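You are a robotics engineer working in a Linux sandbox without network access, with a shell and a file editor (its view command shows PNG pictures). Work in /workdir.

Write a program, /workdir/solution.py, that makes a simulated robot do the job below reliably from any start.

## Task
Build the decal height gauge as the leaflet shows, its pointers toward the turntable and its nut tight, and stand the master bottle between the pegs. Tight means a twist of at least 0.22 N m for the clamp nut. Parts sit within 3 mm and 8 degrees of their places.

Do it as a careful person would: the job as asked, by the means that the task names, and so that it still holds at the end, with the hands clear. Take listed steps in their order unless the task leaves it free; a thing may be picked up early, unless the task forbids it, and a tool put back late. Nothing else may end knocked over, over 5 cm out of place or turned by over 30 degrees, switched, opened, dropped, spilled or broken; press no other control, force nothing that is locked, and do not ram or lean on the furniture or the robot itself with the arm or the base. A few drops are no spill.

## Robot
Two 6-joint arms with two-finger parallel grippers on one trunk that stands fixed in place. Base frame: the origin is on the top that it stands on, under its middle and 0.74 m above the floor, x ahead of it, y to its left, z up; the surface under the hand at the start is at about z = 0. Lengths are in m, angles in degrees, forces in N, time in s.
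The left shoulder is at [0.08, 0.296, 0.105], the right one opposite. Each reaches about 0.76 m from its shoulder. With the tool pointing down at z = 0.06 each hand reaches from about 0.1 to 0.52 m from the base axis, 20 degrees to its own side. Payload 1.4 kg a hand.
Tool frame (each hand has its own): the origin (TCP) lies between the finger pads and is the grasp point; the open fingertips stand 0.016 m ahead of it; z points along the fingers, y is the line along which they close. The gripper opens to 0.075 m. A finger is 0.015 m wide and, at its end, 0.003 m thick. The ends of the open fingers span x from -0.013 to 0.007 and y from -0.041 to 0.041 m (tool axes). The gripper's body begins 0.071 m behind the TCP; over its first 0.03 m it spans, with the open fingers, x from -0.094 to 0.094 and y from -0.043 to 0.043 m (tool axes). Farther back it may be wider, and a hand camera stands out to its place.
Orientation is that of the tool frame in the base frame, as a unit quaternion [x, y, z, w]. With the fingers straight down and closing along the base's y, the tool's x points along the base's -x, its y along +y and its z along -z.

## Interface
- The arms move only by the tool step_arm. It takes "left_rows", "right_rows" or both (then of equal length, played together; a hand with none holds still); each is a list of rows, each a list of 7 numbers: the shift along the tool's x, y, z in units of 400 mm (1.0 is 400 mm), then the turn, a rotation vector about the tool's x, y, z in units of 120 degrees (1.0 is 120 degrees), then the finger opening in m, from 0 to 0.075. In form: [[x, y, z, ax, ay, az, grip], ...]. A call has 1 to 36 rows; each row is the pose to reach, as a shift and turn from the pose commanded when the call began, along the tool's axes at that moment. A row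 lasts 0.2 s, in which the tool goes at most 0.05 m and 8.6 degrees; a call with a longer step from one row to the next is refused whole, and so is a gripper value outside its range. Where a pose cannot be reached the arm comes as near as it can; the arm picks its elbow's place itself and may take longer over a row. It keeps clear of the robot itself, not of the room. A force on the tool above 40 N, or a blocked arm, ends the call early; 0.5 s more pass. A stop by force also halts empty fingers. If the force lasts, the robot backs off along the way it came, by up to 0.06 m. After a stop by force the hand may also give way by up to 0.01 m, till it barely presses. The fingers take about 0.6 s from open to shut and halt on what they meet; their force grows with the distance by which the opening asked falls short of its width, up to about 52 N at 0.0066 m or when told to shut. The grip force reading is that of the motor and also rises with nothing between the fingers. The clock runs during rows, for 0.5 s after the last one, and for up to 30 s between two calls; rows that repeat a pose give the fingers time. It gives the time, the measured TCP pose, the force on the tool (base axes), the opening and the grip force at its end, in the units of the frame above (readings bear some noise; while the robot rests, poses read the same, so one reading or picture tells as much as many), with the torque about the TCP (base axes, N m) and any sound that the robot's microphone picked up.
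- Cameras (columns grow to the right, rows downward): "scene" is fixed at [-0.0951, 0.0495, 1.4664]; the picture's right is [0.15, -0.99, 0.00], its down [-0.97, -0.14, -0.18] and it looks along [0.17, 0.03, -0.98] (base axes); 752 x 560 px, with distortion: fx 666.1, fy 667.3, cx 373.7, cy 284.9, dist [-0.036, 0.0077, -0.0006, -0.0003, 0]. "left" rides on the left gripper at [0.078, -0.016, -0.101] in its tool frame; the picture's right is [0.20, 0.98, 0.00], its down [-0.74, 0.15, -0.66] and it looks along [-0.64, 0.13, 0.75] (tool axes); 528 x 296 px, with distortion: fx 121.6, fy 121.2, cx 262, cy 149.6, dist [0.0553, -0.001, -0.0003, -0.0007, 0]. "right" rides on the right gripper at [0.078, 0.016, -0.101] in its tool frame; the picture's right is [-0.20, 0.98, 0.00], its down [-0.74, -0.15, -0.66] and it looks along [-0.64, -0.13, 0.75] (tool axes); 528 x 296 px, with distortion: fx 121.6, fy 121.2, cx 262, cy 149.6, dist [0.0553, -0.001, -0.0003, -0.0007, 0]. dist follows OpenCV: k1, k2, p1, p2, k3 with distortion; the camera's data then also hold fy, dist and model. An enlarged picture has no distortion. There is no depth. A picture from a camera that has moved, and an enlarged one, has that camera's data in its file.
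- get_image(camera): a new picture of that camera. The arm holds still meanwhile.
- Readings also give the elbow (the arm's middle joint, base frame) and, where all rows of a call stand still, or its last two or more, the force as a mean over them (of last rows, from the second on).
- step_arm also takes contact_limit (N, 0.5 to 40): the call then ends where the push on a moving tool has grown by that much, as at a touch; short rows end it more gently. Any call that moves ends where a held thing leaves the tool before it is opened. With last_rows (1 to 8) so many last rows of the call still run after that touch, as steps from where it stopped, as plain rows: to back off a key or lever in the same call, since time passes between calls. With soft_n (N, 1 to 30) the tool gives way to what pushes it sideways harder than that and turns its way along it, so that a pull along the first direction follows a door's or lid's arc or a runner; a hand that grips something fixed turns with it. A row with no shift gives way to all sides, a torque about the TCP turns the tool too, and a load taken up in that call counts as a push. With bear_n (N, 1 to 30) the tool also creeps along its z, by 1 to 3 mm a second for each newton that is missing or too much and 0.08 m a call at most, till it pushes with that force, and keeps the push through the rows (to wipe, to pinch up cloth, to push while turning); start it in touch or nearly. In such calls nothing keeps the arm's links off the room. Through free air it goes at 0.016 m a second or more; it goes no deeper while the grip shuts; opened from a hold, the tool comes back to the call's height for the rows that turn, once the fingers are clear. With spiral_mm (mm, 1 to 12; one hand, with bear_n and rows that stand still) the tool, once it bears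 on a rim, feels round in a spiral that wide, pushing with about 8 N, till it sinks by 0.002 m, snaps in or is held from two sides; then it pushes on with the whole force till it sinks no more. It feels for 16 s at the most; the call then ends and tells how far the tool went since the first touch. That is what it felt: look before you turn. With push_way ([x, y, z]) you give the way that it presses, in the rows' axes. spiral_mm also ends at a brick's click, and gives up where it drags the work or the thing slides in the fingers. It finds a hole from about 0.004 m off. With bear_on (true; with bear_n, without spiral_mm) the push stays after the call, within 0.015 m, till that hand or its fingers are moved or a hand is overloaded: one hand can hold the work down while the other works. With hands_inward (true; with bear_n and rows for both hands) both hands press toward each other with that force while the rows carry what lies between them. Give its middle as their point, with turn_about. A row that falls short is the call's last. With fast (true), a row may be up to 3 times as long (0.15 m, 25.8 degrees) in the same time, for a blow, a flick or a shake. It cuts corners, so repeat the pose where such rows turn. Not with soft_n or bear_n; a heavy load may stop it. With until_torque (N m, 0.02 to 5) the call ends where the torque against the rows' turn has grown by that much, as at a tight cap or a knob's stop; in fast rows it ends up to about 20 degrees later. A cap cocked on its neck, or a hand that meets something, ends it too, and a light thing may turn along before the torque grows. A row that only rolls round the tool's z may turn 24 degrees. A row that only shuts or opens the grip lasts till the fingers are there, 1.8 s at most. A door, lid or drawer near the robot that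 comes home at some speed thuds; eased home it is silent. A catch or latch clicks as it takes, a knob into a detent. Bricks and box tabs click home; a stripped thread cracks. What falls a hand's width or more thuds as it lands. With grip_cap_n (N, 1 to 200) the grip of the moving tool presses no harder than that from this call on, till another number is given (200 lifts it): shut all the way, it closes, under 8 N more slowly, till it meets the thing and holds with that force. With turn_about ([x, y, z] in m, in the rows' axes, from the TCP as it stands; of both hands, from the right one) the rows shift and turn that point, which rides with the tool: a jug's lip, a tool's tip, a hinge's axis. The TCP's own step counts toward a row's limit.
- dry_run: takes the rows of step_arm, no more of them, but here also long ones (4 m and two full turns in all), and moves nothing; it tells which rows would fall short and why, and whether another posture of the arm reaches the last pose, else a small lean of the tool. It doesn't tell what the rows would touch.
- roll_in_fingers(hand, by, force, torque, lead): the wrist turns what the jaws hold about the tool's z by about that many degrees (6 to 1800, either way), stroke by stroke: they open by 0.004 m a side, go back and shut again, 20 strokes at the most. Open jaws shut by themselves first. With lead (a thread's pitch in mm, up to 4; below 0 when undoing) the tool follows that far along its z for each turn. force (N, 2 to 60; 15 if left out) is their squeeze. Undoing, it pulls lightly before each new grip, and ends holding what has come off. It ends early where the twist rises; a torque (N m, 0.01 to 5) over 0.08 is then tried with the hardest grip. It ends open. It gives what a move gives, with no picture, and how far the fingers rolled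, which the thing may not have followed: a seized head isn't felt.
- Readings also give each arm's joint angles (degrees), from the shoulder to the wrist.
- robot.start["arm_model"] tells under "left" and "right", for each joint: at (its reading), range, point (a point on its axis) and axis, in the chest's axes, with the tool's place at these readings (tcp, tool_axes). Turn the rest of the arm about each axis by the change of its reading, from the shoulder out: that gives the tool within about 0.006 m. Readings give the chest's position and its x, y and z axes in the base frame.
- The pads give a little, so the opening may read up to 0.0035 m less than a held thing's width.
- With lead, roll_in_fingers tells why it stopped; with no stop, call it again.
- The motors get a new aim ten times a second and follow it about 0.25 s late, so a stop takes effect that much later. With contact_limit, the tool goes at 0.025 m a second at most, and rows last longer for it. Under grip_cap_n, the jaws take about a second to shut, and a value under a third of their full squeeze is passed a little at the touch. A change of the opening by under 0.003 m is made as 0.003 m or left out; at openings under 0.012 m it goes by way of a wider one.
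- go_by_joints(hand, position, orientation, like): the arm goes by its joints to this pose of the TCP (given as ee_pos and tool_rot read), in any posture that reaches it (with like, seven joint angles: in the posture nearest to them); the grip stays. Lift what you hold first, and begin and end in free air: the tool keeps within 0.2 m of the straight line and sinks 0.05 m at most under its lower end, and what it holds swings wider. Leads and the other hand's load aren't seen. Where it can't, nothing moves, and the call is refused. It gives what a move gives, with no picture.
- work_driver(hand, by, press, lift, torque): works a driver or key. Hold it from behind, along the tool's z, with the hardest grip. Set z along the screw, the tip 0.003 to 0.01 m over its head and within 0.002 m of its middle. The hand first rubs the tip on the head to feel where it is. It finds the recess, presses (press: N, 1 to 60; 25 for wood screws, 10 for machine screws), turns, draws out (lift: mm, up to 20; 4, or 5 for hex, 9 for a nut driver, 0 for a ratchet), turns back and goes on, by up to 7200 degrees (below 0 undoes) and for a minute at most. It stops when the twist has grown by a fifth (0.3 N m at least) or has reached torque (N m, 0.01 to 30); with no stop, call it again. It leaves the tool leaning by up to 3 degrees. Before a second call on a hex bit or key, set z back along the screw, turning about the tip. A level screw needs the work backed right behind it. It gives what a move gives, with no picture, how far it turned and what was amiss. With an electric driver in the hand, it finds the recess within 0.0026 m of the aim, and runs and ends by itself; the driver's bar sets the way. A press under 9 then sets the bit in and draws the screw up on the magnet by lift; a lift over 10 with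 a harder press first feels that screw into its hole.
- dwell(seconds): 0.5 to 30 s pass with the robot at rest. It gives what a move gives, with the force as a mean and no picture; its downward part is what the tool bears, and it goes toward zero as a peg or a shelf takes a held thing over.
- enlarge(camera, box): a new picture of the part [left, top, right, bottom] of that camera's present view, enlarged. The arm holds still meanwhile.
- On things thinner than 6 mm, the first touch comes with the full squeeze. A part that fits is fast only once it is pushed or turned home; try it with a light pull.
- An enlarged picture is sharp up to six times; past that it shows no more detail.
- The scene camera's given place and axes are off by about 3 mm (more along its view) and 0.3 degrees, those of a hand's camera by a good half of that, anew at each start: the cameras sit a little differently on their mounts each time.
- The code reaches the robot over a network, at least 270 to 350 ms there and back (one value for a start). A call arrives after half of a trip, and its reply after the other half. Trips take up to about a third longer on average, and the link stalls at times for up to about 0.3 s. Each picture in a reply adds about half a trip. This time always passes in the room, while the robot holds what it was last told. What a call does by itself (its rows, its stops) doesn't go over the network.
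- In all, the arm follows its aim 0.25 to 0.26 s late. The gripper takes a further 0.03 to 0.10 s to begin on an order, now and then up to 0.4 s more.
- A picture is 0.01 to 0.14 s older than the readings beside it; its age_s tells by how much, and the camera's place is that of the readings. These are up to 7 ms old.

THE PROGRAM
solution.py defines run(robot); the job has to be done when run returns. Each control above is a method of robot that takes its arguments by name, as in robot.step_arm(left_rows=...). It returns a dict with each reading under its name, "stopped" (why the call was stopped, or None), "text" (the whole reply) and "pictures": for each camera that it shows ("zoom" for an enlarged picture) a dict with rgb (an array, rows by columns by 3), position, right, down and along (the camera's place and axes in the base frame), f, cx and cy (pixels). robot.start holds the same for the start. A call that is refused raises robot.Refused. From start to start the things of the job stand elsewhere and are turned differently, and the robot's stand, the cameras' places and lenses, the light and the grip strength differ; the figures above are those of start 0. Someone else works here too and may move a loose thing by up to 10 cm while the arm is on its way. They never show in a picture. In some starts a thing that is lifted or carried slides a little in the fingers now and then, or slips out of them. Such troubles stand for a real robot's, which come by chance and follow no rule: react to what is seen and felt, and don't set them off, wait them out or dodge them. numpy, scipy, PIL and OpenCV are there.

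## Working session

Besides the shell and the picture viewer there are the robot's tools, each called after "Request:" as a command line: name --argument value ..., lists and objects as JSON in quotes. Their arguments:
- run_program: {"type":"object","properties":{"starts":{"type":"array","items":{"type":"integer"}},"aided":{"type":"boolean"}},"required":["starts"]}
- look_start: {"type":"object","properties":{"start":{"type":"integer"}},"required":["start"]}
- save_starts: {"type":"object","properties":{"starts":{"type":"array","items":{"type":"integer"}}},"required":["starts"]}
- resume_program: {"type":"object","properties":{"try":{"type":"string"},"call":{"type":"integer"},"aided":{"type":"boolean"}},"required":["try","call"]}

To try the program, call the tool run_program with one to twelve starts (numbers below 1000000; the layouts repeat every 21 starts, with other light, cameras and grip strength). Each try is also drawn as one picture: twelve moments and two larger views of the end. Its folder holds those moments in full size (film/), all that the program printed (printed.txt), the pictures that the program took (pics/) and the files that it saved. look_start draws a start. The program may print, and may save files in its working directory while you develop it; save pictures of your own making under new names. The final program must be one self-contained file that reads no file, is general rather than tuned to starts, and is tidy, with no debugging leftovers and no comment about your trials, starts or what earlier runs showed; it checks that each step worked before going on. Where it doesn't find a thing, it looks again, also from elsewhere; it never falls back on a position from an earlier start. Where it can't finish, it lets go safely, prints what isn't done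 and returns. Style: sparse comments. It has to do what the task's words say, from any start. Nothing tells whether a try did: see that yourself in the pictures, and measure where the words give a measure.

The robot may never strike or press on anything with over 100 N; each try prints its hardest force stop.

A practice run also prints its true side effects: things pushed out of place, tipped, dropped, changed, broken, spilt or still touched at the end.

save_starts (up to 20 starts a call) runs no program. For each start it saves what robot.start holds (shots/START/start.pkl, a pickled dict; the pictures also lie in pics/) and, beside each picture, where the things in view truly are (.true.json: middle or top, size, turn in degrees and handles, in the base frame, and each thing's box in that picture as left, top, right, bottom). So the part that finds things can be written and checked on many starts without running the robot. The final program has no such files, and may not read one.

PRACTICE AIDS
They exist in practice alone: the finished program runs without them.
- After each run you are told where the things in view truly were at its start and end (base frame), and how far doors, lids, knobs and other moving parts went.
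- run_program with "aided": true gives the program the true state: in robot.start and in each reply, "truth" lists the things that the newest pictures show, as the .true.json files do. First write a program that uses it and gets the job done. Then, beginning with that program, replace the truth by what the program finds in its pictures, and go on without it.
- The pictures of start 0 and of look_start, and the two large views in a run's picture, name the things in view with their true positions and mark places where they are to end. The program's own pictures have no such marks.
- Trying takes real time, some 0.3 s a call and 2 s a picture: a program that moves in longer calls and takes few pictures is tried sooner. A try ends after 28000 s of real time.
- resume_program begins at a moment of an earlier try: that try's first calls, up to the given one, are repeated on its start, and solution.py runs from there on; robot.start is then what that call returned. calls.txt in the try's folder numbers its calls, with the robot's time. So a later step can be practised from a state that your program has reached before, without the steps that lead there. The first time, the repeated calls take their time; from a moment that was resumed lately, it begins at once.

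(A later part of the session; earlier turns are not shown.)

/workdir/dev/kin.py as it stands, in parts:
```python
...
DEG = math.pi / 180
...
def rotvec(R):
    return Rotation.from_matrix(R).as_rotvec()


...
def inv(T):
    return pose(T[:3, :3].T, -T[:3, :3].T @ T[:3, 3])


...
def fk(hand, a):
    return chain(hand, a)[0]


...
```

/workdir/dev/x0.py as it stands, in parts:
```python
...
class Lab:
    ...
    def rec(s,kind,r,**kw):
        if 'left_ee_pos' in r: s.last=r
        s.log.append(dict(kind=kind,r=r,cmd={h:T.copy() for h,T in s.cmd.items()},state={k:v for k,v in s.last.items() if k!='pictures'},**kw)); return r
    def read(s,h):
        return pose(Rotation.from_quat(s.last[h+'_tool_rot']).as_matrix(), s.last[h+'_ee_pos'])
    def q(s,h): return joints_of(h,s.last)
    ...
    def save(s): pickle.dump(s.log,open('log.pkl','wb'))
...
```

View /tmp/v1.png

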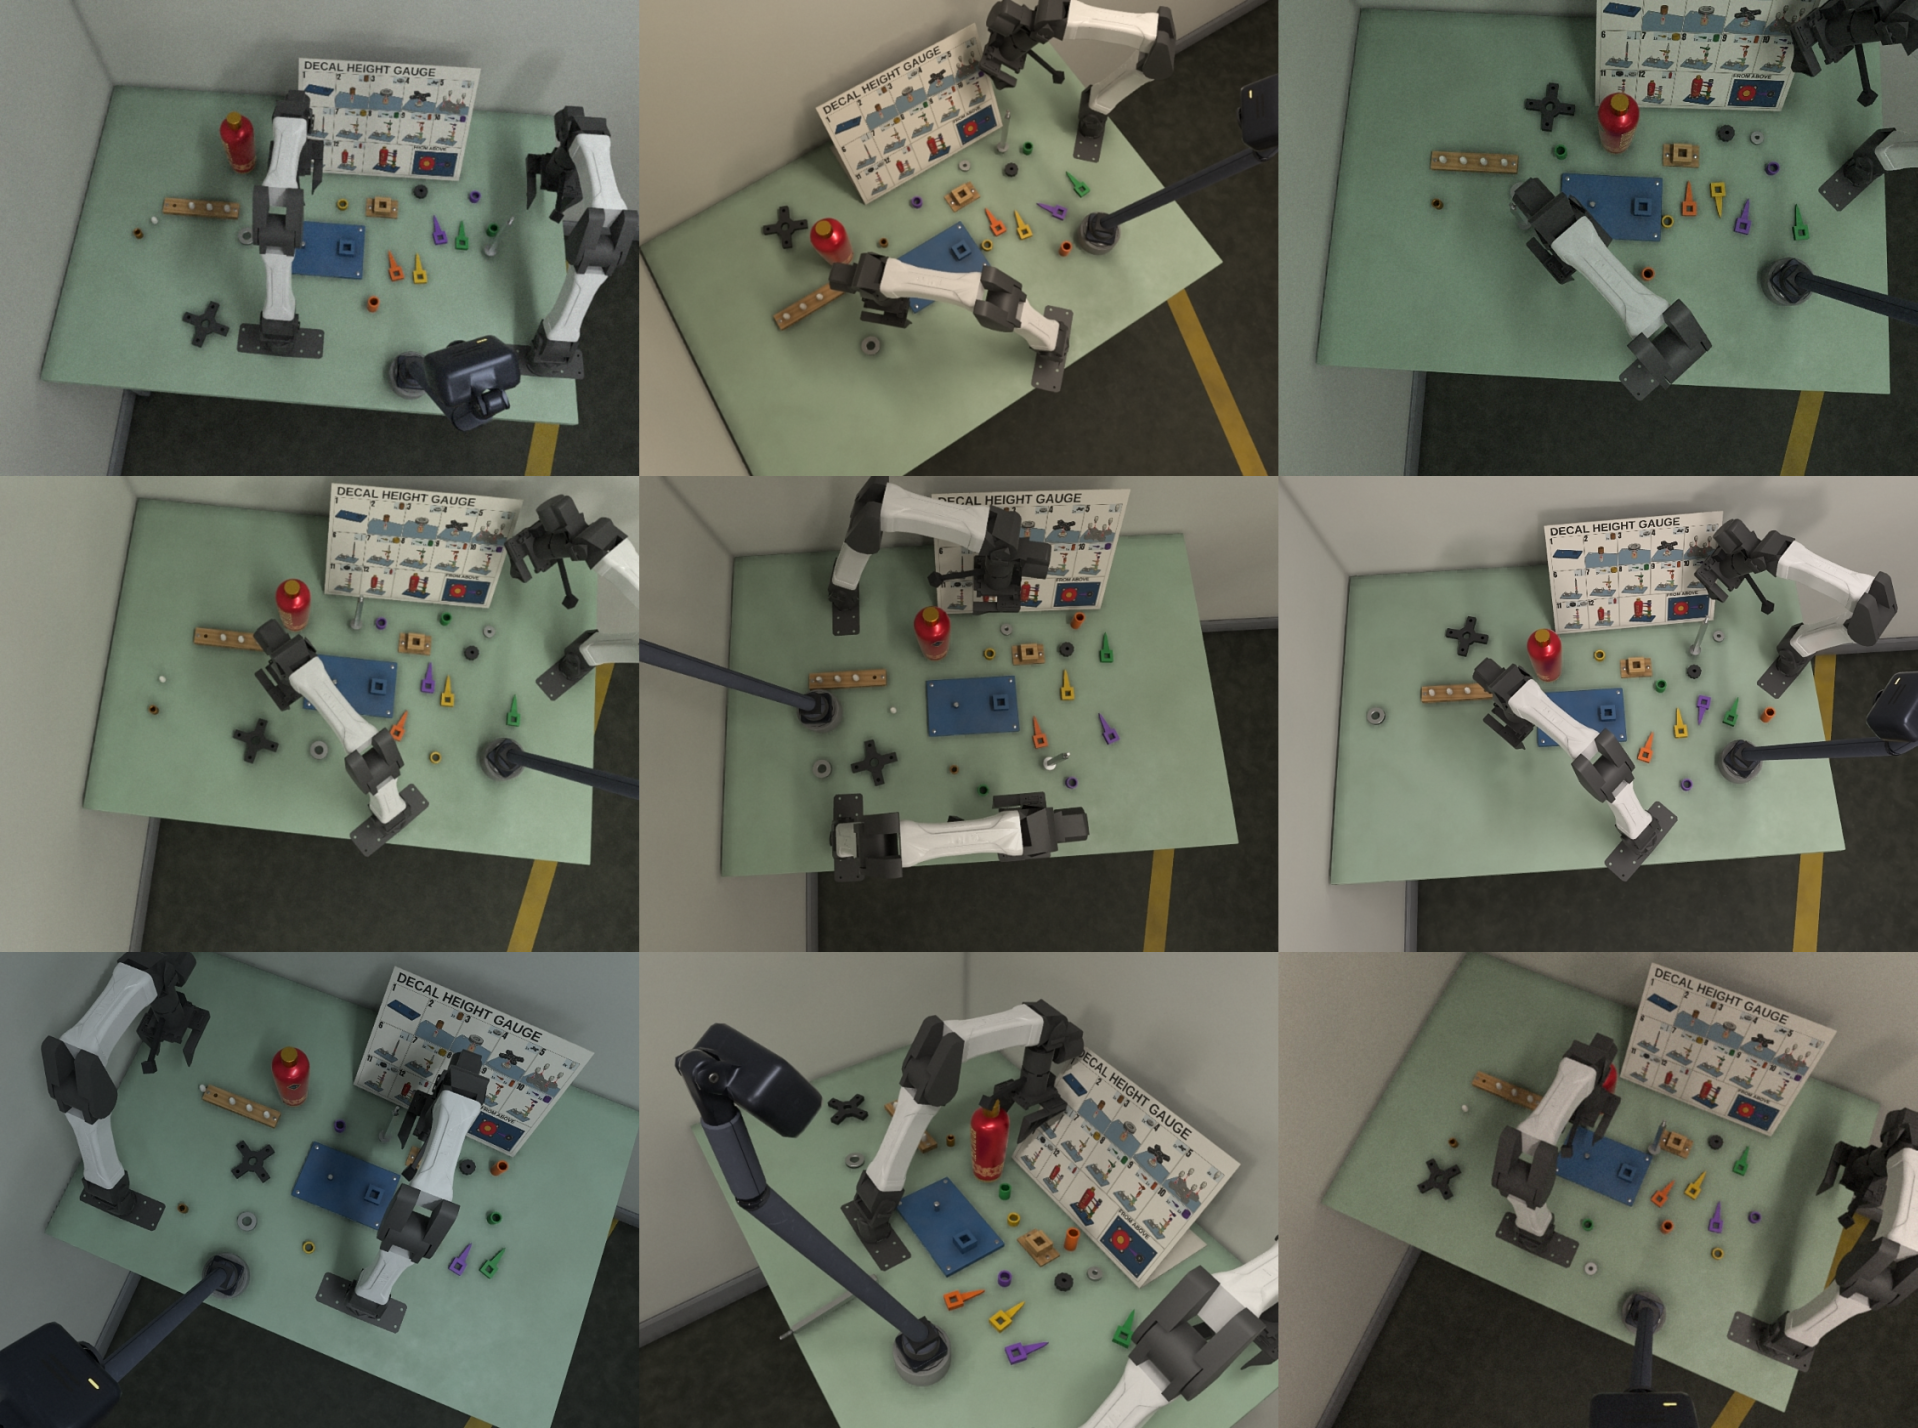

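View /tmp/v2.png

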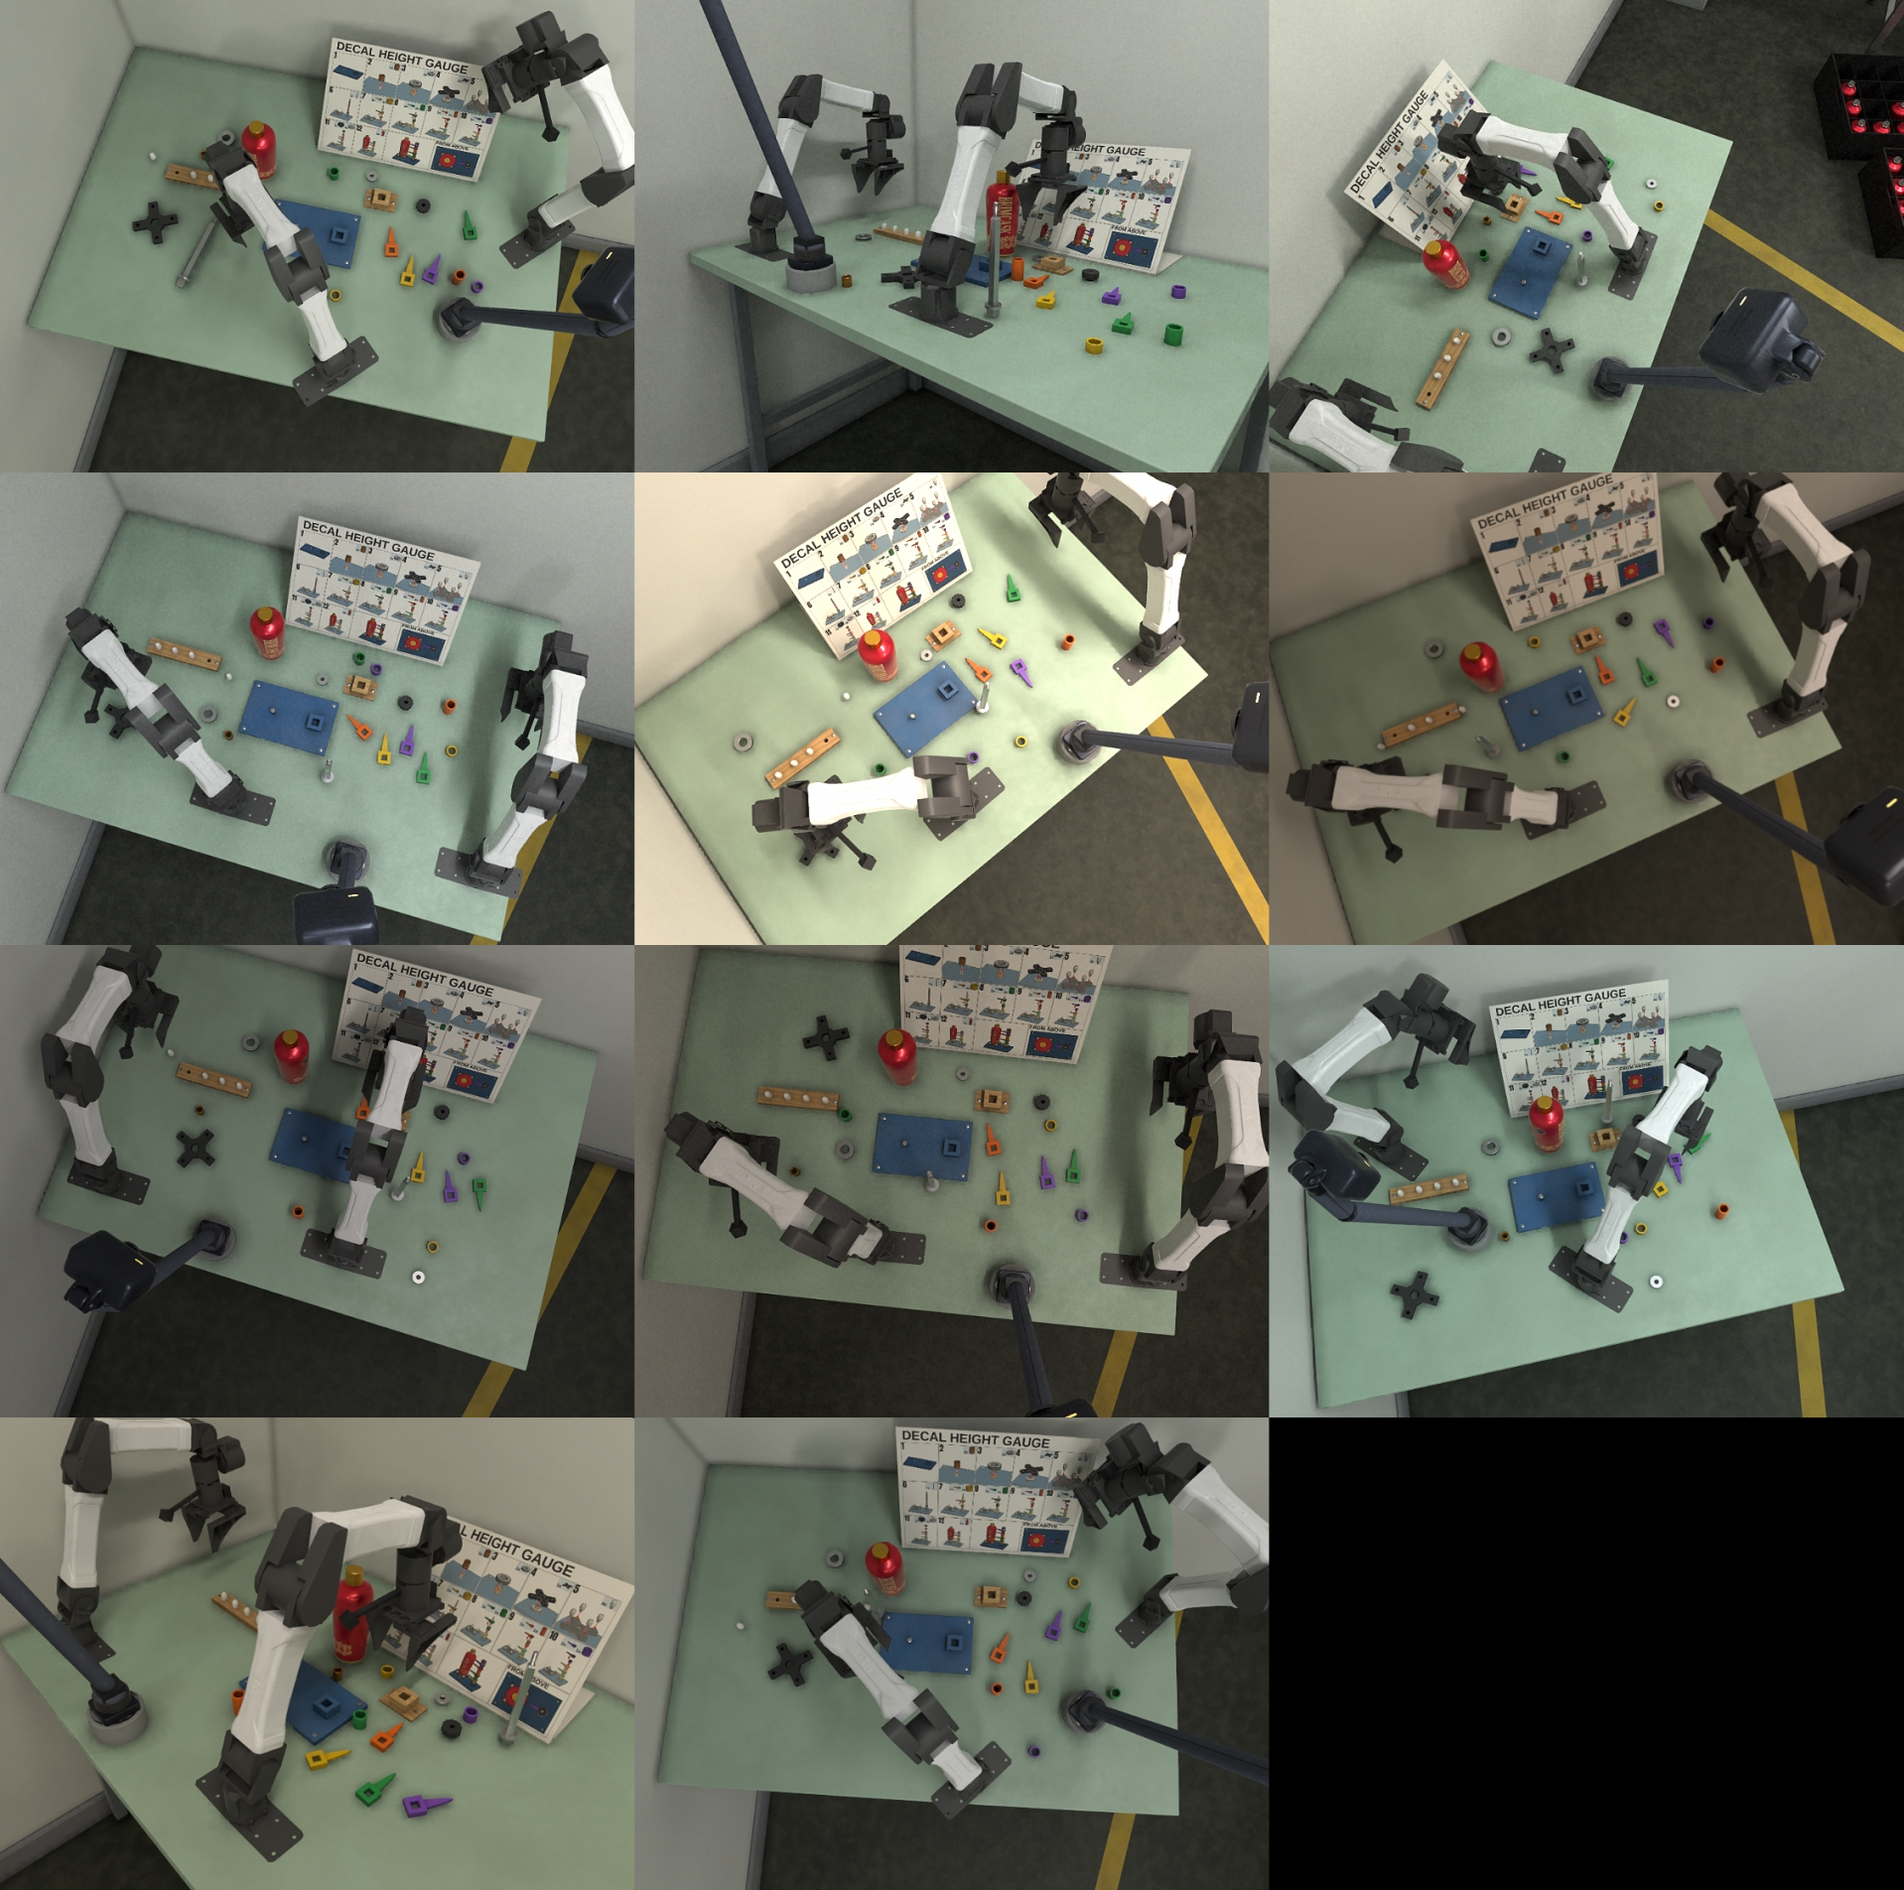

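```bash
cd /workdir/dev; cat > e6.py <<'EOF'
def run(robot):
    L=Lab(robot)
    rows={}
    for h in ('left','right'):
        a0=L.q(h); a1=a0.copy(); a1[1]=-15*DEG
        C=inv(L.read(h)); rr=[]
        for i in list(range(1,11))+[10,10]:
            D=C@fk(h,a0+(a1-a0)*i/10)
            rr.append([*map(float,D[:3,3]/0.4),*map(float,rotvec(D[:3,:3])/(120*DEG)),0.075])
        rows[h+'_rows']=rr
    L.rec('rows',robot.step_arm(**rows))
    L.rec('img',robot.get_image(camera='scene'),cam='scene')
    W,H=752,560; z=2.6
    for j in range(3):
        for i in range(3):
            u,v=i*(W-W/z)/2,j*(H-H/z)/2
            L.rec('img',robot.enlarge(camera='scene',box=[u,v,u+W/z,v+H/z]),cam='scene')
    for h in ('left','right'):
        L.rec('img',robot.enlarge(camera=h,box=[0,0,528,296]),cam=h)
        for box in ([132,74,396,222],[132,0,396,148]):
            L.rec('img',robot.enlarge(camera=h,box=box),cam=h)
    L.save()
EOF
cat kin.py x0.py e6.py > ../solution.py
```

```text
(no output)
```

Request:
run_program --starts '[0,1,2,3,4,5,6,7,8,9,10]'

```text
start 0: the program ran to its end; ended at 12 s after 17 calls; force stops 0; side effects: none; picture: runs/009_start0/film.png
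truly, at the start (base frame, m): bronze bush middle [0.125, 0.001, 0.011], turned -69.0 degrees; thrust bearing middle [0.291, 0.355, 0.006], turned -179.0 degrees; turntable cross middle [0.193, 0.535, 0.007], turned -11.0 degrees; centring peg middle [0.38, 0.553, 0.017], turned -90.0 degrees; centring peg middle [0.38, 0.508, 0.017], turned -90.0 degrees; centring peg middle [0.38, 0.463, 0.017], turned -90.0 degrees; centring peg middle [0.385, 0.382, 0.014], turned 50.0 degrees; square column middle [0.446, 0.103, 0.103], turned -75.0 degrees; yellow spacer middle [0.14, 0.136, 0.008], turned -124.0 degrees; yellow pointer middle [0.29, -0.053, 0.006], turned -169.0 degrees; green spacer middle [0.415, 0.219, 0.014], turned -153.0 degrees; green pointer middle [0.397, -0.197, 0.006], turned -147.0 degrees; orange spacer middle [0.031, -0.16, 0.023], turned 29.0 degrees; orange pointer middle [0.284, 0.026, 0.006], turned -168.0 degrees; purple spacer middle [0.473, -0.038, 0.01], turned 8.0 degrees; purple pointer middle [0.404, -0.103, 0.006], turned -180.0 degrees
truly, at the end (base frame, m): bronze bush middle [0.125, 0.001, 0.011], turned -69.0 degrees; thrust bearing middle [0.291, 0.355, 0.006], turned -179.0 degrees; turntable cross middle [0.193, 0.535, 0.007], turned -11.0 degrees; centring peg middle [0.38, 0.553, 0.017], turned -90.0 degrees; centring peg middle [0.38, 0.508, 0.017], turned -90.0 degrees; centring peg middle [0.38, 0.463, 0.017], turned -90.0 degrees; centring peg middle [0.385, 0.382, 0.014], turned 50.0 degrees; square column middle [0.446, 0.103, 0.103], turned -75.0 degrees; yellow spacer middle [0.14, 0.136, 0.008], turned -124.0 degrees; yellow pointer middle [0.29, -0.053, 0.006], turned -169.0 degrees; green spacer middle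 [0.415, 0.219, 0.014], turned -153.0 degrees; green pointer middle [0.397, -0.197, 0.006], turned -147.0 degrees; orange spacer middle [0.031, -0.16, 0.023], turned 29.0 degrees; orange pointer middle [0.284, 0.026, 0.006], turned -168.0 degrees; purple spacer middle [0.473, -0.038, 0.01], turned 8.0 degrees; purple pointer middle [0.404, -0.103, 0.006], turned -180.0 degrees

start 1: the program ran to its end; ended at 13 s after 17 calls; force stops 0; side effects: none; picture: runs/009_start1/film.png
truly, at the start (base frame, m): bronze bush middle [0.297, 0.68, 0.011], turned 120.0 degrees; thrust bearing middle [0.314, 0.411, 0.006], turned -20.0 degrees; turntable cross middle [0.084, 0.478, 0.007], turned 120.0 degrees; centring peg middle [0.334, 0.645, 0.014], turned -82.0 degrees; centring peg middle [0.38, 0.558, 0.017], turned -90.0 degrees; centring peg middle [0.38, 0.513, 0.017], turned -90.0 degrees; centring peg middle [0.38, 0.468, 0.017], turned -90.0 degrees; square column middle [0.319, -0.187, 0.103], turned 83.0 degrees; yellow spacer middle [0.419, 0.18, 0.008], turned 5.0 degrees; yellow pointer middle [0.266, -0.016, 0.006], turned -173.0 degrees; green spacer middle [0.377, -0.196, 0.014], turned 34.0 degrees; green pointer middle [0.363, -0.121, 0.006], turned 179.0 degrees; orange spacer middle [0.158, 0.092, 0.023], turned 17.0 degrees; orange pointer middle [0.268, 0.046, 0.006], turned -161.0 degrees; purple spacer middle [0.468, -0.155, 0.01], turned -17.0 degrees; purple pointer middle [0.373, -0.061, 0.006], turned -166.0 degrees
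truly, at the end (base frame, m): bronze bush middle [0.297, 0.68, 0.011], turned 120.0 degrees; thrust bearing middle [0.314, 0.411, 0.006], turned -20.0 degrees; turntable cross middle [0.084, 0.478, 0.007], turned 120.0 degrees; centring peg middle [0.334, 0.645, 0.014], turned -82.0 degrees; centring peg middle [0.38, 0.558, 0.017], turned -90.0 degrees; centring peg middle [0.38, 0.513, 0.017], turned -90.0 degrees; centring peg middle [0.38, 0.468, 0.017], turned -90.0 degrees; square column middle [0.319, -0.187, 0.103], turned 83.0 degrees; yellow spacer middle [0.419, 0.18, 0.008], turned 5.0 degrees; yellow pointer middle [0.266, -0.016, 0.006], turned -173.0 degrees; green spacer middle [0.377, -0.196, 0.014], turned 34.0 degrees; green pointer middle [0.363, -0.121, 0.006], turned 179.0 degrees; orange spacer middle [0.158, 0.092, 0.023], turned 17.0 degrees; orange pointer middle [0.268, 0.046, 0.006], turned -161.0 degrees; purple spacer middle [0.468, -0.155, 0.01], turned -17.0 degrees; purple pointer middle [0.373, -0.061, 0.006], turned -166.0 degrees

start 2: the program ran to its end; ended at 12 s after 17 calls; force stops 0; side effects: none; picture: runs/009_start2/film.png
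truly, at the start (base frame, m): bronze bush middle [0.516, 0.138, 0.011], turned 173.0 degrees; thrust bearing middle [0.482, 0.391, 0.006], turned -72.0 degrees; turntable cross middle [0.769, 0.151, 0.007], turned 67.0 degrees; centring peg middle [0.695, 0.369, 0.017], turned -135.0 degrees; centring peg middle [0.663, 0.338, 0.017], turned -135.0 degrees; centring peg middle [0.631, 0.306, 0.017], turned -135.0 degrees; centring peg middle [0.599, 0.274, 0.017], turned -135.0 degrees; square column middle [0.28, -0.181, 0.103], turned -100.0 degrees; yellow spacer middle [0.264, 0.087, 0.008], turned -137.0 degrees; yellow pointer middle [0.193, 0.011, 0.006], turned 123.0 degrees; green spacer middle [0.215, -0.194, 0.014], turned 134.0 degrees; green pointer middle [0.076, -0.13, 0.006], turned 139.0 degrees; orange spacer middle [0.075, 0.059, 0.023], turned 147.0 degrees; orange pointer middle [0.263, 0.018, 0.006], turned 133.0 degrees; purple spacer middle [0.462, 0.015, 0.01], turned 120.0 degrees; purple pointer middle [0.126, -0.044, 0.006], turned 169.0 degrees
truly, at the end (base frame, m): bronze bush middle [0.516, 0.138, 0.011], turned 173.0 degrees; thrust bearing middle [0.482, 0.391, 0.006], turned -72.0 degrees; turntable cross middle [0.769, 0.151, 0.007], turned 67.0 degrees; centring peg middle [0.695, 0.369, 0.017], turned -135.0 degrees; centring peg middle [0.663, 0.338, 0.017], turned -135.0 degrees; centring peg middle [0.631, 0.306, 0.017], turned -135.0 degrees; centring peg middle [0.599, 0.274, 0.017], turned -135.0 degrees; square column middle [0.28, -0.181, 0.103], turned -100.0 degrees; yellow spacer middle [0.264, 0.087, 0.008], turned -137.0 degrees; yellow pointer middle [0.193, 0.011, 0.006], turned 123.0 degrees; green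 spacer middle [0.215, -0.194, 0.014], turned 134.0 degrees; green pointer middle [0.076, -0.13, 0.006], turned 139.0 degrees; orange spacer middle [0.075, 0.059, 0.023], turned 147.0 degrees; orange pointer middle [0.263, 0.018, 0.006], turned 133.0 degrees; purple spacer middle [0.462, 0.015, 0.01], turned 120.0 degrees; purple pointer middle [0.126, -0.044, 0.006], turned 169.0 degrees

start 3: the program ran to its end; ended at 12 s after 17 calls; force stops 0; side effects: none; picture: runs/009_start3/film.png
truly, at the start (base frame, m): bronze bush middle [0.629, 0.442, 0.011], turned 64.0 degrees; thrust bearing middle [0.529, 0.291, 0.006], turned -61.0 degrees; turntable cross middle [0.632, 0.113, 0.007], turned 85.0 degrees; centring peg middle [0.695, 0.369, 0.017], turned -135.0 degrees; centring peg middle [0.663, 0.338, 0.017], turned -135.0 degrees; centring peg middle [0.631, 0.306, 0.017], turned -135.0 degrees; centring peg middle [0.599, 0.274, 0.017], turned -135.0 degrees; square column middle [0.467, 0.328, 0.103], turned 134.0 degrees; yellow spacer middle [0.265, 0.098, 0.008], turned 39.0 degrees; yellow pointer middle [0.224, -0.018, 0.006], turned -39.0 degrees; green spacer middle [0.535, 0.166, 0.014], turned -126.0 degrees; green pointer middle [0.072, -0.117, 0.006], turned 143.0 degrees; orange spacer middle [0.211, 0.209, 0.023], turned -72.0 degrees; orange pointer middle [0.272, 0.025, 0.006], turned 137.0 degrees; purple spacer middle [0.196, -0.156, 0.01], turned -20.0 degrees; purple pointer middle [0.162, -0.039, 0.006], turned 123.0 degrees
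truly, at the end (base frame, m): bronze bush middle [0.629, 0.442, 0.011], turned 64.0 degrees; thrust bearing middle [0.529, 0.291, 0.006], turned -61.0 degrees; turntable cross middle [0.632, 0.113, 0.007], turned 85.0 degrees; centring peg middle [0.695, 0.369, 0.017], turned -135.0 degrees; centring peg middle [0.663, 0.338, 0.017], turned -135.0 degrees; centring peg middle [0.631, 0.306, 0.017], turned -135.0 degrees; centring peg middle [0.599, 0.274, 0.017], turned -135.0 degrees; square column middle [0.467, 0.328, 0.103], turned 134.0 degrees; yellow spacer middle [0.265, 0.098, 0.008], turned 39.0 degrees; yellow pointer middle [0.224, -0.018, 0.006], turned -39.0 degrees; green spacer middle [0.535, 0.166, 0.014], turned -126.0 degrees; green pointer middle [0.072, -0.117, 0.006], turned 143.0 degrees; orange spacer middle [0.211, 0.209, 0.023], turned -72.0 degrees; orange pointer middle [0.272, 0.025, 0.006], turned 137.0 degrees; purple spacer middle [0.196, -0.156, 0.01], turned -20.0 degrees; purple pointer middle [0.162, -0.039, 0.006], turned 123.0 degrees

start 4: the program ran to its end; ended at 12 s after 17 calls; force stops 0; side effects: none; picture: runs/009_start4/film.png
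truly, at the start (base frame, m): bronze bush middle [0.624, 0.581, 0.011], turned -112.0 degrees; thrust bearing middle [0.295, 0.327, 0.006], turned 177.0 degrees; turntable cross middle [0.408, 0.433, 0.007], turned -102.0 degrees; centring peg middle [0.672, 0.519, 0.014], turned -95.0 degrees; centring peg middle [0.663, 0.338, 0.017], turned -135.0 degrees; centring peg middle [0.631, 0.306, 0.017], turned -135.0 degrees; centring peg middle [0.599, 0.274, 0.017], turned -135.0 degrees; square column middle [0.482, 0.058, 0.103], turned -125.0 degrees; yellow spacer middle [0.104, 0.12, 0.008], turned -88.0 degrees; yellow pointer middle [0.212, -0.014, 0.006], turned 136.0 degrees; green spacer middle [0.353, -0.128, 0.014], turned 37.0 degrees; green pointer middle [0.072, -0.109, 0.006], turned 134.0 degrees; orange spacer middle [0.325, 0.244, 0.023], turned 113.0 degrees; orange pointer middle [0.219, 0.132, 0.006], turned 115.0 degrees; purple spacer middle [0.446, 0.005, 0.01], turned 71.0 degrees; purple pointer middle [0.267, 0.0, 0.006], turned 133.0 degrees
truly, at the end (base frame, m): bronze bush middle [0.624, 0.581, 0.011], turned -112.0 degrees; thrust bearing middle [0.295, 0.327, 0.006], turned 177.0 degrees; turntable cross middle [0.408, 0.433, 0.007], turned -102.0 degrees; centring peg middle [0.672, 0.519, 0.014], turned -95.0 degrees; centring peg middle [0.663, 0.338, 0.017], turned -135.0 degrees; centring peg middle [0.631, 0.306, 0.017], turned -135.0 degrees; centring peg middle [0.599, 0.274, 0.017], turned -135.0 degrees; square column middle [0.482, 0.058, 0.103], turned -125.0 degrees; yellow spacer middle [0.104, 0.12, 0.008], turned -88.0 degrees; yellow pointer middle [0.212, -0.014, 0.006], turned 136.0 degrees; green spacer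 middle [0.353, -0.128, 0.014], turned 37.0 degrees; green pointer middle [0.072, -0.109, 0.006], turned 134.0 degrees; orange spacer middle [0.325, 0.244, 0.023], turned 113.0 degrees; orange pointer middle [0.219, 0.132, 0.006], turned 115.0 degrees; purple spacer middle [0.446, 0.005, 0.01], turned 71.0 degrees; purple pointer middle [0.267, 0.0, 0.006], turned 133.0 degrees

start 5: the program ran to its end; ended at 12 s after 17 calls; force stops 0; side effects: none; picture: runs/009_start5/film.png
truly, at the start (base frame, m): bronze bush middle [0.316, -0.159, 0.011], turned 151.0 degrees; thrust bearing middle [0.0, -0.138, 0.006], turned -12.0 degrees; turntable cross middle [0.126, -0.13, 0.007], turned -123.0 degrees; centring peg middle [-0.003, 0.08, 0.017], turned 0.0 degrees; centring peg middle [0.042, 0.08, 0.017], turned 0.0 degrees; centring peg middle [0.087, 0.08, 0.017], turned 0.0 degrees; centring peg middle [0.177, -0.007, 0.014], turned 147.0 degrees; square column middle [0.542, -0.159, 0.103], turned -89.0 degrees; yellow spacer middle [0.422, 0.125, 0.008], turned 145.0 degrees; yellow pointer middle [0.608, 0.036, 0.006], turned -91.0 degrees; green spacer middle [0.381, -0.211, 0.014], turned 9.0 degrees; green pointer middle [0.72, 0.128, 0.006], turned -95.0 degrees; orange spacer middle [0.65, 0.196, 0.023], turned 58.0 degrees; orange pointer middle [0.525, -0.078, 0.006], turned -82.0 degrees; purple spacer middle [0.592, -0.207, 0.01], turned 126.0 degrees; purple pointer middle [0.694, -0.079, 0.006], turned -69.0 degrees
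truly, at the end (base frame, m): bronze bush middle [0.316, -0.159, 0.011], turned 151.0 degrees; thrust bearing middle [0.0, -0.138, 0.006], turned -12.0 degrees; turntable cross middle [0.126, -0.13, 0.007], turned -123.0 degrees; centring peg middle [-0.003, 0.08, 0.017], turned 0.0 degrees; centring peg middle [0.042, 0.08, 0.017], turned 0.0 degrees; centring peg middle [0.087, 0.08, 0.017], turned 0.0 degrees; centring peg middle [0.177, -0.007, 0.014], turned 147.0 degrees; square column middle [0.542, -0.159, 0.103], turned -89.0 degrees; yellow spacer middle [0.422, 0.125, 0.008], turned 145.0 degrees; yellow pointer middle [0.608, 0.036, 0.006], turned -91.0 degrees; green spacer middle [0.381, -0.211, 0.014], turned 9.0 degrees; green pointer middle [0.72, 0.128, 0.006], turned -95.0 degrees; orange spacer middle [0.65, 0.196, 0.023], turned 58.0 degrees; orange pointer middle [0.525, -0.078, 0.006], turned -82.0 degrees; purple spacer middle [0.592, -0.207, 0.01], turned 126.0 degrees; purple pointer middle [0.694, -0.079, 0.006], turned -69.0 degrees

start 6: the program ran to its end; ended at 12 s after 17 calls; force stops 0; side effects: gauge leaflet is still touched; picture: runs/009_start6/film.png
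truly, at the start (base frame, m): thrust bearing middle [0.762, 0.505, 0.006], turned -115.0 degrees; turntable cross middle [0.745, 0.197, 0.007], turned 76.0 degrees; centring peg middle [0.695, 0.369, 0.017], turned -135.0 degrees; centring peg middle [0.663, 0.338, 0.017], turned -135.0 degrees; centring peg middle [0.631, 0.306, 0.017], turned -135.0 degrees; centring peg middle [0.561, 0.263, 0.014], turned 71.0 degrees; square column middle [0.267, -0.161, 0.103], turned 140.0 degrees; yellow spacer middle [0.445, 0.01, 0.008], turned 118.0 degrees; yellow pointer middle [0.176, 0.013, 0.006], turned 136.0 degrees; green spacer middle [0.271, -0.028, 0.014], turned 43.0 degrees; green pointer middle [0.093, -0.102, 0.006], turned 108.0 degrees; orange spacer middle [0.02, -0.142, 0.023], turned -88.0 degrees; orange pointer middle [0.196, 0.113, 0.006], turned 112.0 degrees; purple spacer middle [0.063, 0.127, 0.01], turned 81.0 degrees; purple pointer middle [0.152, -0.047, 0.006], turned -63.0 degrees; thick washer middle [0.247, -0.24, 0.005], turned 52.0 degrees
truly, at the end (base frame, m): bronze bush middle [0.291, 0.256, 0.011], turned -42.0 degrees; thrust bearing middle [0.762, 0.505, 0.006], turned -115.0 degrees; turntable cross middle [0.745, 0.197, 0.007], turned 76.0 degrees; centring peg middle [0.695, 0.369, 0.017], turned -135.0 degrees; centring peg middle [0.663, 0.338, 0.017], turned -135.0 degrees; centring peg middle [0.631, 0.306, 0.017], turned -135.0 degrees; centring peg middle [0.561, 0.263, 0.014], turned 71.0 degrees; square column middle [0.267, -0.161, 0.103], turned 140.0 degrees; yellow spacer middle [0.445, 0.01, 0.008], turned 118.0 degrees; yellow pointer middle [0.176, 0.013, 0.006], turned 136.0 degrees; green spacer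 middle [0.271, -0.028, 0.014], turned 43.0 degrees; green pointer middle [0.093, -0.102, 0.006], turned 108.0 degrees; orange spacer middle [0.02, -0.142, 0.023], turned -88.0 degrees; orange pointer middle [0.196, 0.113, 0.006], turned 112.0 degrees; purple spacer middle [0.063, 0.127, 0.01], turned 81.0 degrees; purple pointer middle [0.152, -0.047, 0.006], turned -63.0 degrees

start 7: the program ran to its end; ended at 12 s after 17 calls; force stops 0; side effects: none; picture: runs/009_start7/film.png
truly, at the start (base frame, m): bronze bush middle [0.1, 0.157, 0.011], turned 96.0 degrees; thrust bearing middle [0.13, 0.009, 0.006], turned 124.0 degrees; turntable cross middle [0.265, 0.054, 0.007], turned -167.0 degrees; centring peg middle [0.384, 0.238, 0.014], turned 14.0 degrees; centring peg middle [0.38, 0.158, 0.017], turned -90.0 degrees; centring peg middle [0.38, 0.113, 0.017], turned -90.0 degrees; centring peg middle [0.38, 0.068, 0.017], turned -90.0 degrees; square column middle [0.435, -0.212, 0.103], turned 124.0 degrees; yellow spacer middle [0.128, -0.145, 0.008], turned -106.0 degrees; yellow pointer middle [0.27, -0.408, 0.006], turned 166.0 degrees; green spacer middle [0.351, -0.514, 0.014], turned 23.0 degrees; green pointer middle [0.261, -0.549, 0.006], turned 162.0 degrees; orange spacer middle [0.464, -0.485, 0.023], turned -12.0 degrees; orange pointer middle [0.33, -0.319, 0.006], turned 172.0 degrees; purple spacer middle [0.422, -0.103, 0.01], turned -130.0 degrees; purple pointer middle [0.241, -0.478, 0.006], turned 169.0 degrees
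truly, at the end (base frame, m): bronze bush middle [0.1, 0.157, 0.011], turned 96.0 degrees; thrust bearing middle [0.13, 0.009, 0.006], turned 124.0 degrees; turntable cross middle [0.265, 0.054, 0.007], turned -167.0 degrees; centring peg middle [0.384, 0.238, 0.014], turned 14.0 degrees; centring peg middle [0.38, 0.158, 0.017], turned -90.0 degrees; centring peg middle [0.38, 0.113, 0.017], turned -90.0 degrees; centring peg middle [0.38, 0.068, 0.017], turned -90.0 degrees; square column middle [0.435, -0.212, 0.103], turned 124.0 degrees; yellow spacer middle [0.128, -0.145, 0.008], turned -106.0 degrees; green spacer middle [0.351, -0.514, 0.014], turned 23.0 degrees; green pointer middle [0.261, -0.549, 0.006], turned 162.0 degrees; orange spacer middle [0.464, -0.485, 0.023], turned -12.0 degrees; orange pointer middle [0.33, -0.319, 0.006], turned 172.0 degrees; purple spacer middle [0.422, -0.103, 0.01], turned -130.0 degrees; purple pointer middle [0.241, -0.478, 0.006], turned 169.0 degrees; master bottle middle [0.459, 0.032, 0.104], turned 33.0 degrees

start 8: the program ran to its end; ended at 11 s after 17 calls; force stops 0; side effects: none; picture: runs/009_start8/film.png
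truly, at the start (base frame, m): bronze bush middle [0.332, 0.432, 0.011], turned 38.0 degrees; thrust bearing middle [0.114, 0.502, 0.006], turned 56.0 degrees; turntable cross middle [0.179, 0.673, 0.007], turned 72.0 degrees; centring peg middle [0.28, 0.603, 0.017], turned -90.0 degrees; centring peg middle [0.28, 0.558, 0.017], turned -90.0 degrees; centring peg middle [0.28, 0.513, 0.017], turned -90.0 degrees; centring peg middle [0.28, 0.468, 0.017], turned -90.0 degrees; square column middle [-0.096, 0.178, 0.01], turned -86.0 degrees; yellow spacer middle [0.318, 0.162, 0.008], turned 125.0 degrees; yellow pointer middle [0.181, -0.013, 0.006], turned -172.0 degrees; green spacer middle [0.345, 0.231, 0.014], turned 128.0 degrees; green pointer middle [0.347, -0.151, 0.006], turned -152.0 degrees; orange spacer middle [0.378, 0.048, 0.023], turned 113.0 degrees; orange pointer middle [0.132, 0.063, 0.006], turned 167.0 degrees; purple spacer middle [0.216, 0.053, 0.01], turned -178.0 degrees; purple pointer middle [0.167, -0.088, 0.006], turned 166.0 degrees
truly, at the end (base frame, m): bronze bush middle [0.332, 0.432, 0.011], turned 38.0 degrees; turntable cross middle [0.179, 0.673, 0.007], turned 72.0 degrees; centring peg middle [0.28, 0.603, 0.017], turned -90.0 degrees; centring peg middle [0.28, 0.558, 0.017], turned -90.0 degrees; centring peg middle [0.28, 0.513, 0.017], turned -90.0 degrees; centring peg middle [0.28, 0.468, 0.017], turned -90.0 degrees; square column middle [-0.096, 0.178, 0.01], turned -86.0 degrees; yellow spacer middle [0.318, 0.162, 0.008], turned 125.0 degrees; yellow pointer middle [0.181, -0.013, 0.006], turned -172.0 degrees; green spacer middle [0.345, 0.231, 0.014], turned 128.0 degrees; orange spacer middle [0.378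, 0.048, 0.023], turned 113.0 degrees; orange pointer middle [0.132, 0.063, 0.006], turned 167.0 degrees; purple spacer middle [0.216, 0.053, 0.01], turned -178.0 degrees; purple pointer middle [0.167, -0.088, 0.006], turned 166.0 degrees; thick washer middle [0.373, -0.032, 0.005], turned -151.0 degrees; master bottle middle [0.354, 0.31, 0.104], turned -103.0 degrees

start 9: the program ran to its end; ended at 10 s after 17 calls; force stops 0; side effects: none; picture: runs/009_start9/film.png
truly, at the start (base frame, m): bronze bush middle [0.196, 0.597, 0.011], turned 132.0 degrees; turntable cross middle [0.099, 0.588, 0.007], turned -172.0 degrees; centring peg middle [0.291, 0.612, 0.014], turned -37.0 degrees; centring peg middle [0.38, 0.558, 0.017], turned -90.0 degrees; centring peg middle [0.38, 0.513, 0.017], turned -90.0 degrees; centring peg middle [0.38, 0.468, 0.017], turned -90.0 degrees; square column middle [0.38, 0.124, 0.103], turned -106.0 degrees; yellow spacer middle [0.2, -0.113, 0.008], turned 29.0 degrees; yellow pointer middle [0.345, -0.008, 0.006], turned 169.0 degrees; green spacer middle [0.139, 0.2, 0.014], turned -125.0 degrees; green pointer middle [0.45, -0.093, 0.006], turned 179.0 degrees; orange spacer middle [0.208, 0.024, 0.023], turned -108.0 degrees; orange pointer middle [0.293, 0.058, 0.006], turned 164.0 degrees; purple spacer middle [0.318, -0.166, 0.01], turned -139.0 degrees; purple pointer middle [0.287, -0.081, 0.006], turned -168.0 degrees; thick washer middle [0.047, 0.152, 0.005], turned 45.0 degrees
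truly, at the end (base frame, m): bronze bush middle [0.196, 0.597, 0.011], turned 132.0 degrees; thrust bearing middle [0.592, 0.352, 0.006], turned 83.0 degrees; turntable cross middle [0.099, 0.588, 0.007], turned -172.0 degrees; centring peg middle [0.291, 0.612, 0.014], turned -37.0 degrees; centring peg middle [0.38, 0.558, 0.017], turned -90.0 degrees; centring peg middle [0.38, 0.513, 0.017], turned -90.0 degrees; centring peg middle [0.38, 0.468, 0.017], turned -90.0 degrees; square column middle [0.38, 0.124, 0.103], turned -106.0 degrees; yellow spacer middle [0.2, -0.113, 0.008], turned 29.0 degrees; yellow pointer middle [0.345, -0.008, 0.006], turned 169.0 degrees; green spacer middle [0.139, 0.2, 0.014], turned -125.0 degrees; green pointer middle [0.45, -0.093, 0.006], turned 179.0 degrees; orange spacer middle [0.208, 0.024, 0.023], turned -108.0 degrees; orange pointer middle [0.293, 0.058, 0.006], turned 164.0 degrees; purple spacer middle [0.318, -0.166, 0.01], turned -139.0 degrees; purple pointer middle [0.287, -0.081, 0.006], turned -168.0 degrees

start 10: the program ran to its end; ended at 11 s after 17 calls; force stops 0; side effects: none; picture: runs/009_start10/film.png
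truly, at the start (base frame, m): bronze bush middle [0.702, 0.286, 0.011], turned -4.0 degrees; thrust bearing middle [0.718, 0.213, 0.006], turned 130.0 degrees; turntable cross middle [0.604, 0.48, 0.007], turned -156.0 degrees; centring peg middle [0.768, 0.401, 0.014], turned 169.0 degrees; centring peg middle [0.663, 0.338, 0.017], turned -135.0 degrees; centring peg middle [0.631, 0.306, 0.017], turned -135.0 degrees; centring peg middle [0.599, 0.274, 0.017], turned -135.0 degrees; square column middle [0.48, 0.423, 0.01], turned 35.0 degrees; yellow spacer middle [0.207, 0.206, 0.008], turned 148.0 degrees; yellow pointer middle [0.164, 0.019, 0.006], turned 133.0 degrees; green spacer middle [0.476, 0.033, 0.014], turned 32.0 degrees; green pointer middle [0.182, -0.175, 0.006], turned 152.0 degrees; orange spacer middle [0.083, -0.063, 0.023], turned 31.0 degrees; orange pointer middle [0.249, 0.013, 0.006], turned 146.0 degrees; purple spacer middle [0.041, -0.092, 0.01], turned 34.0 degrees; purple pointer middle [0.137, -0.035, 0.006], turned 121.0 degrees
truly, at the end (base frame, m): bronze bush middle [0.702, 0.286, 0.011], turned -4.0 degrees; thrust bearing middle [0.718, 0.213, 0.006], turned 130.0 degrees; turntable cross middle [0.604, 0.48, 0.007], turned -156.0 degrees; centring peg middle [0.768, 0.401, 0.014], turned 169.0 degrees; centring peg middle [0.663, 0.338, 0.017], turned -135.0 degrees; centring peg middle [0.631, 0.306, 0.017], turned -135.0 degrees; centring peg middle [0.599, 0.274, 0.017], turned -135.0 degrees; square column middle [0.48, 0.423, 0.01], turned 35.0 degrees; yellow pointer middle [0.164, 0.019, 0.006], turned 133.0 degrees; green spacer middle [0.476, 0.033, 0.014], turned 32.0 degrees; green pointer middle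 [0.182, -0.175, 0.006], turned 152.0 degrees; orange spacer middle [0.083, -0.063, 0.023], turned 31.0 degrees; orange pointer middle [0.249, 0.013, 0.006], turned 146.0 degrees; purple spacer middle [0.041, -0.092, 0.01], turned 34.0 degrees; purple pointer middle [0.137, -0.035, 0.006], turned 121.0 degrees; thick washer middle [0.422, -0.047, 0.005], turned -172.0 degrees
```

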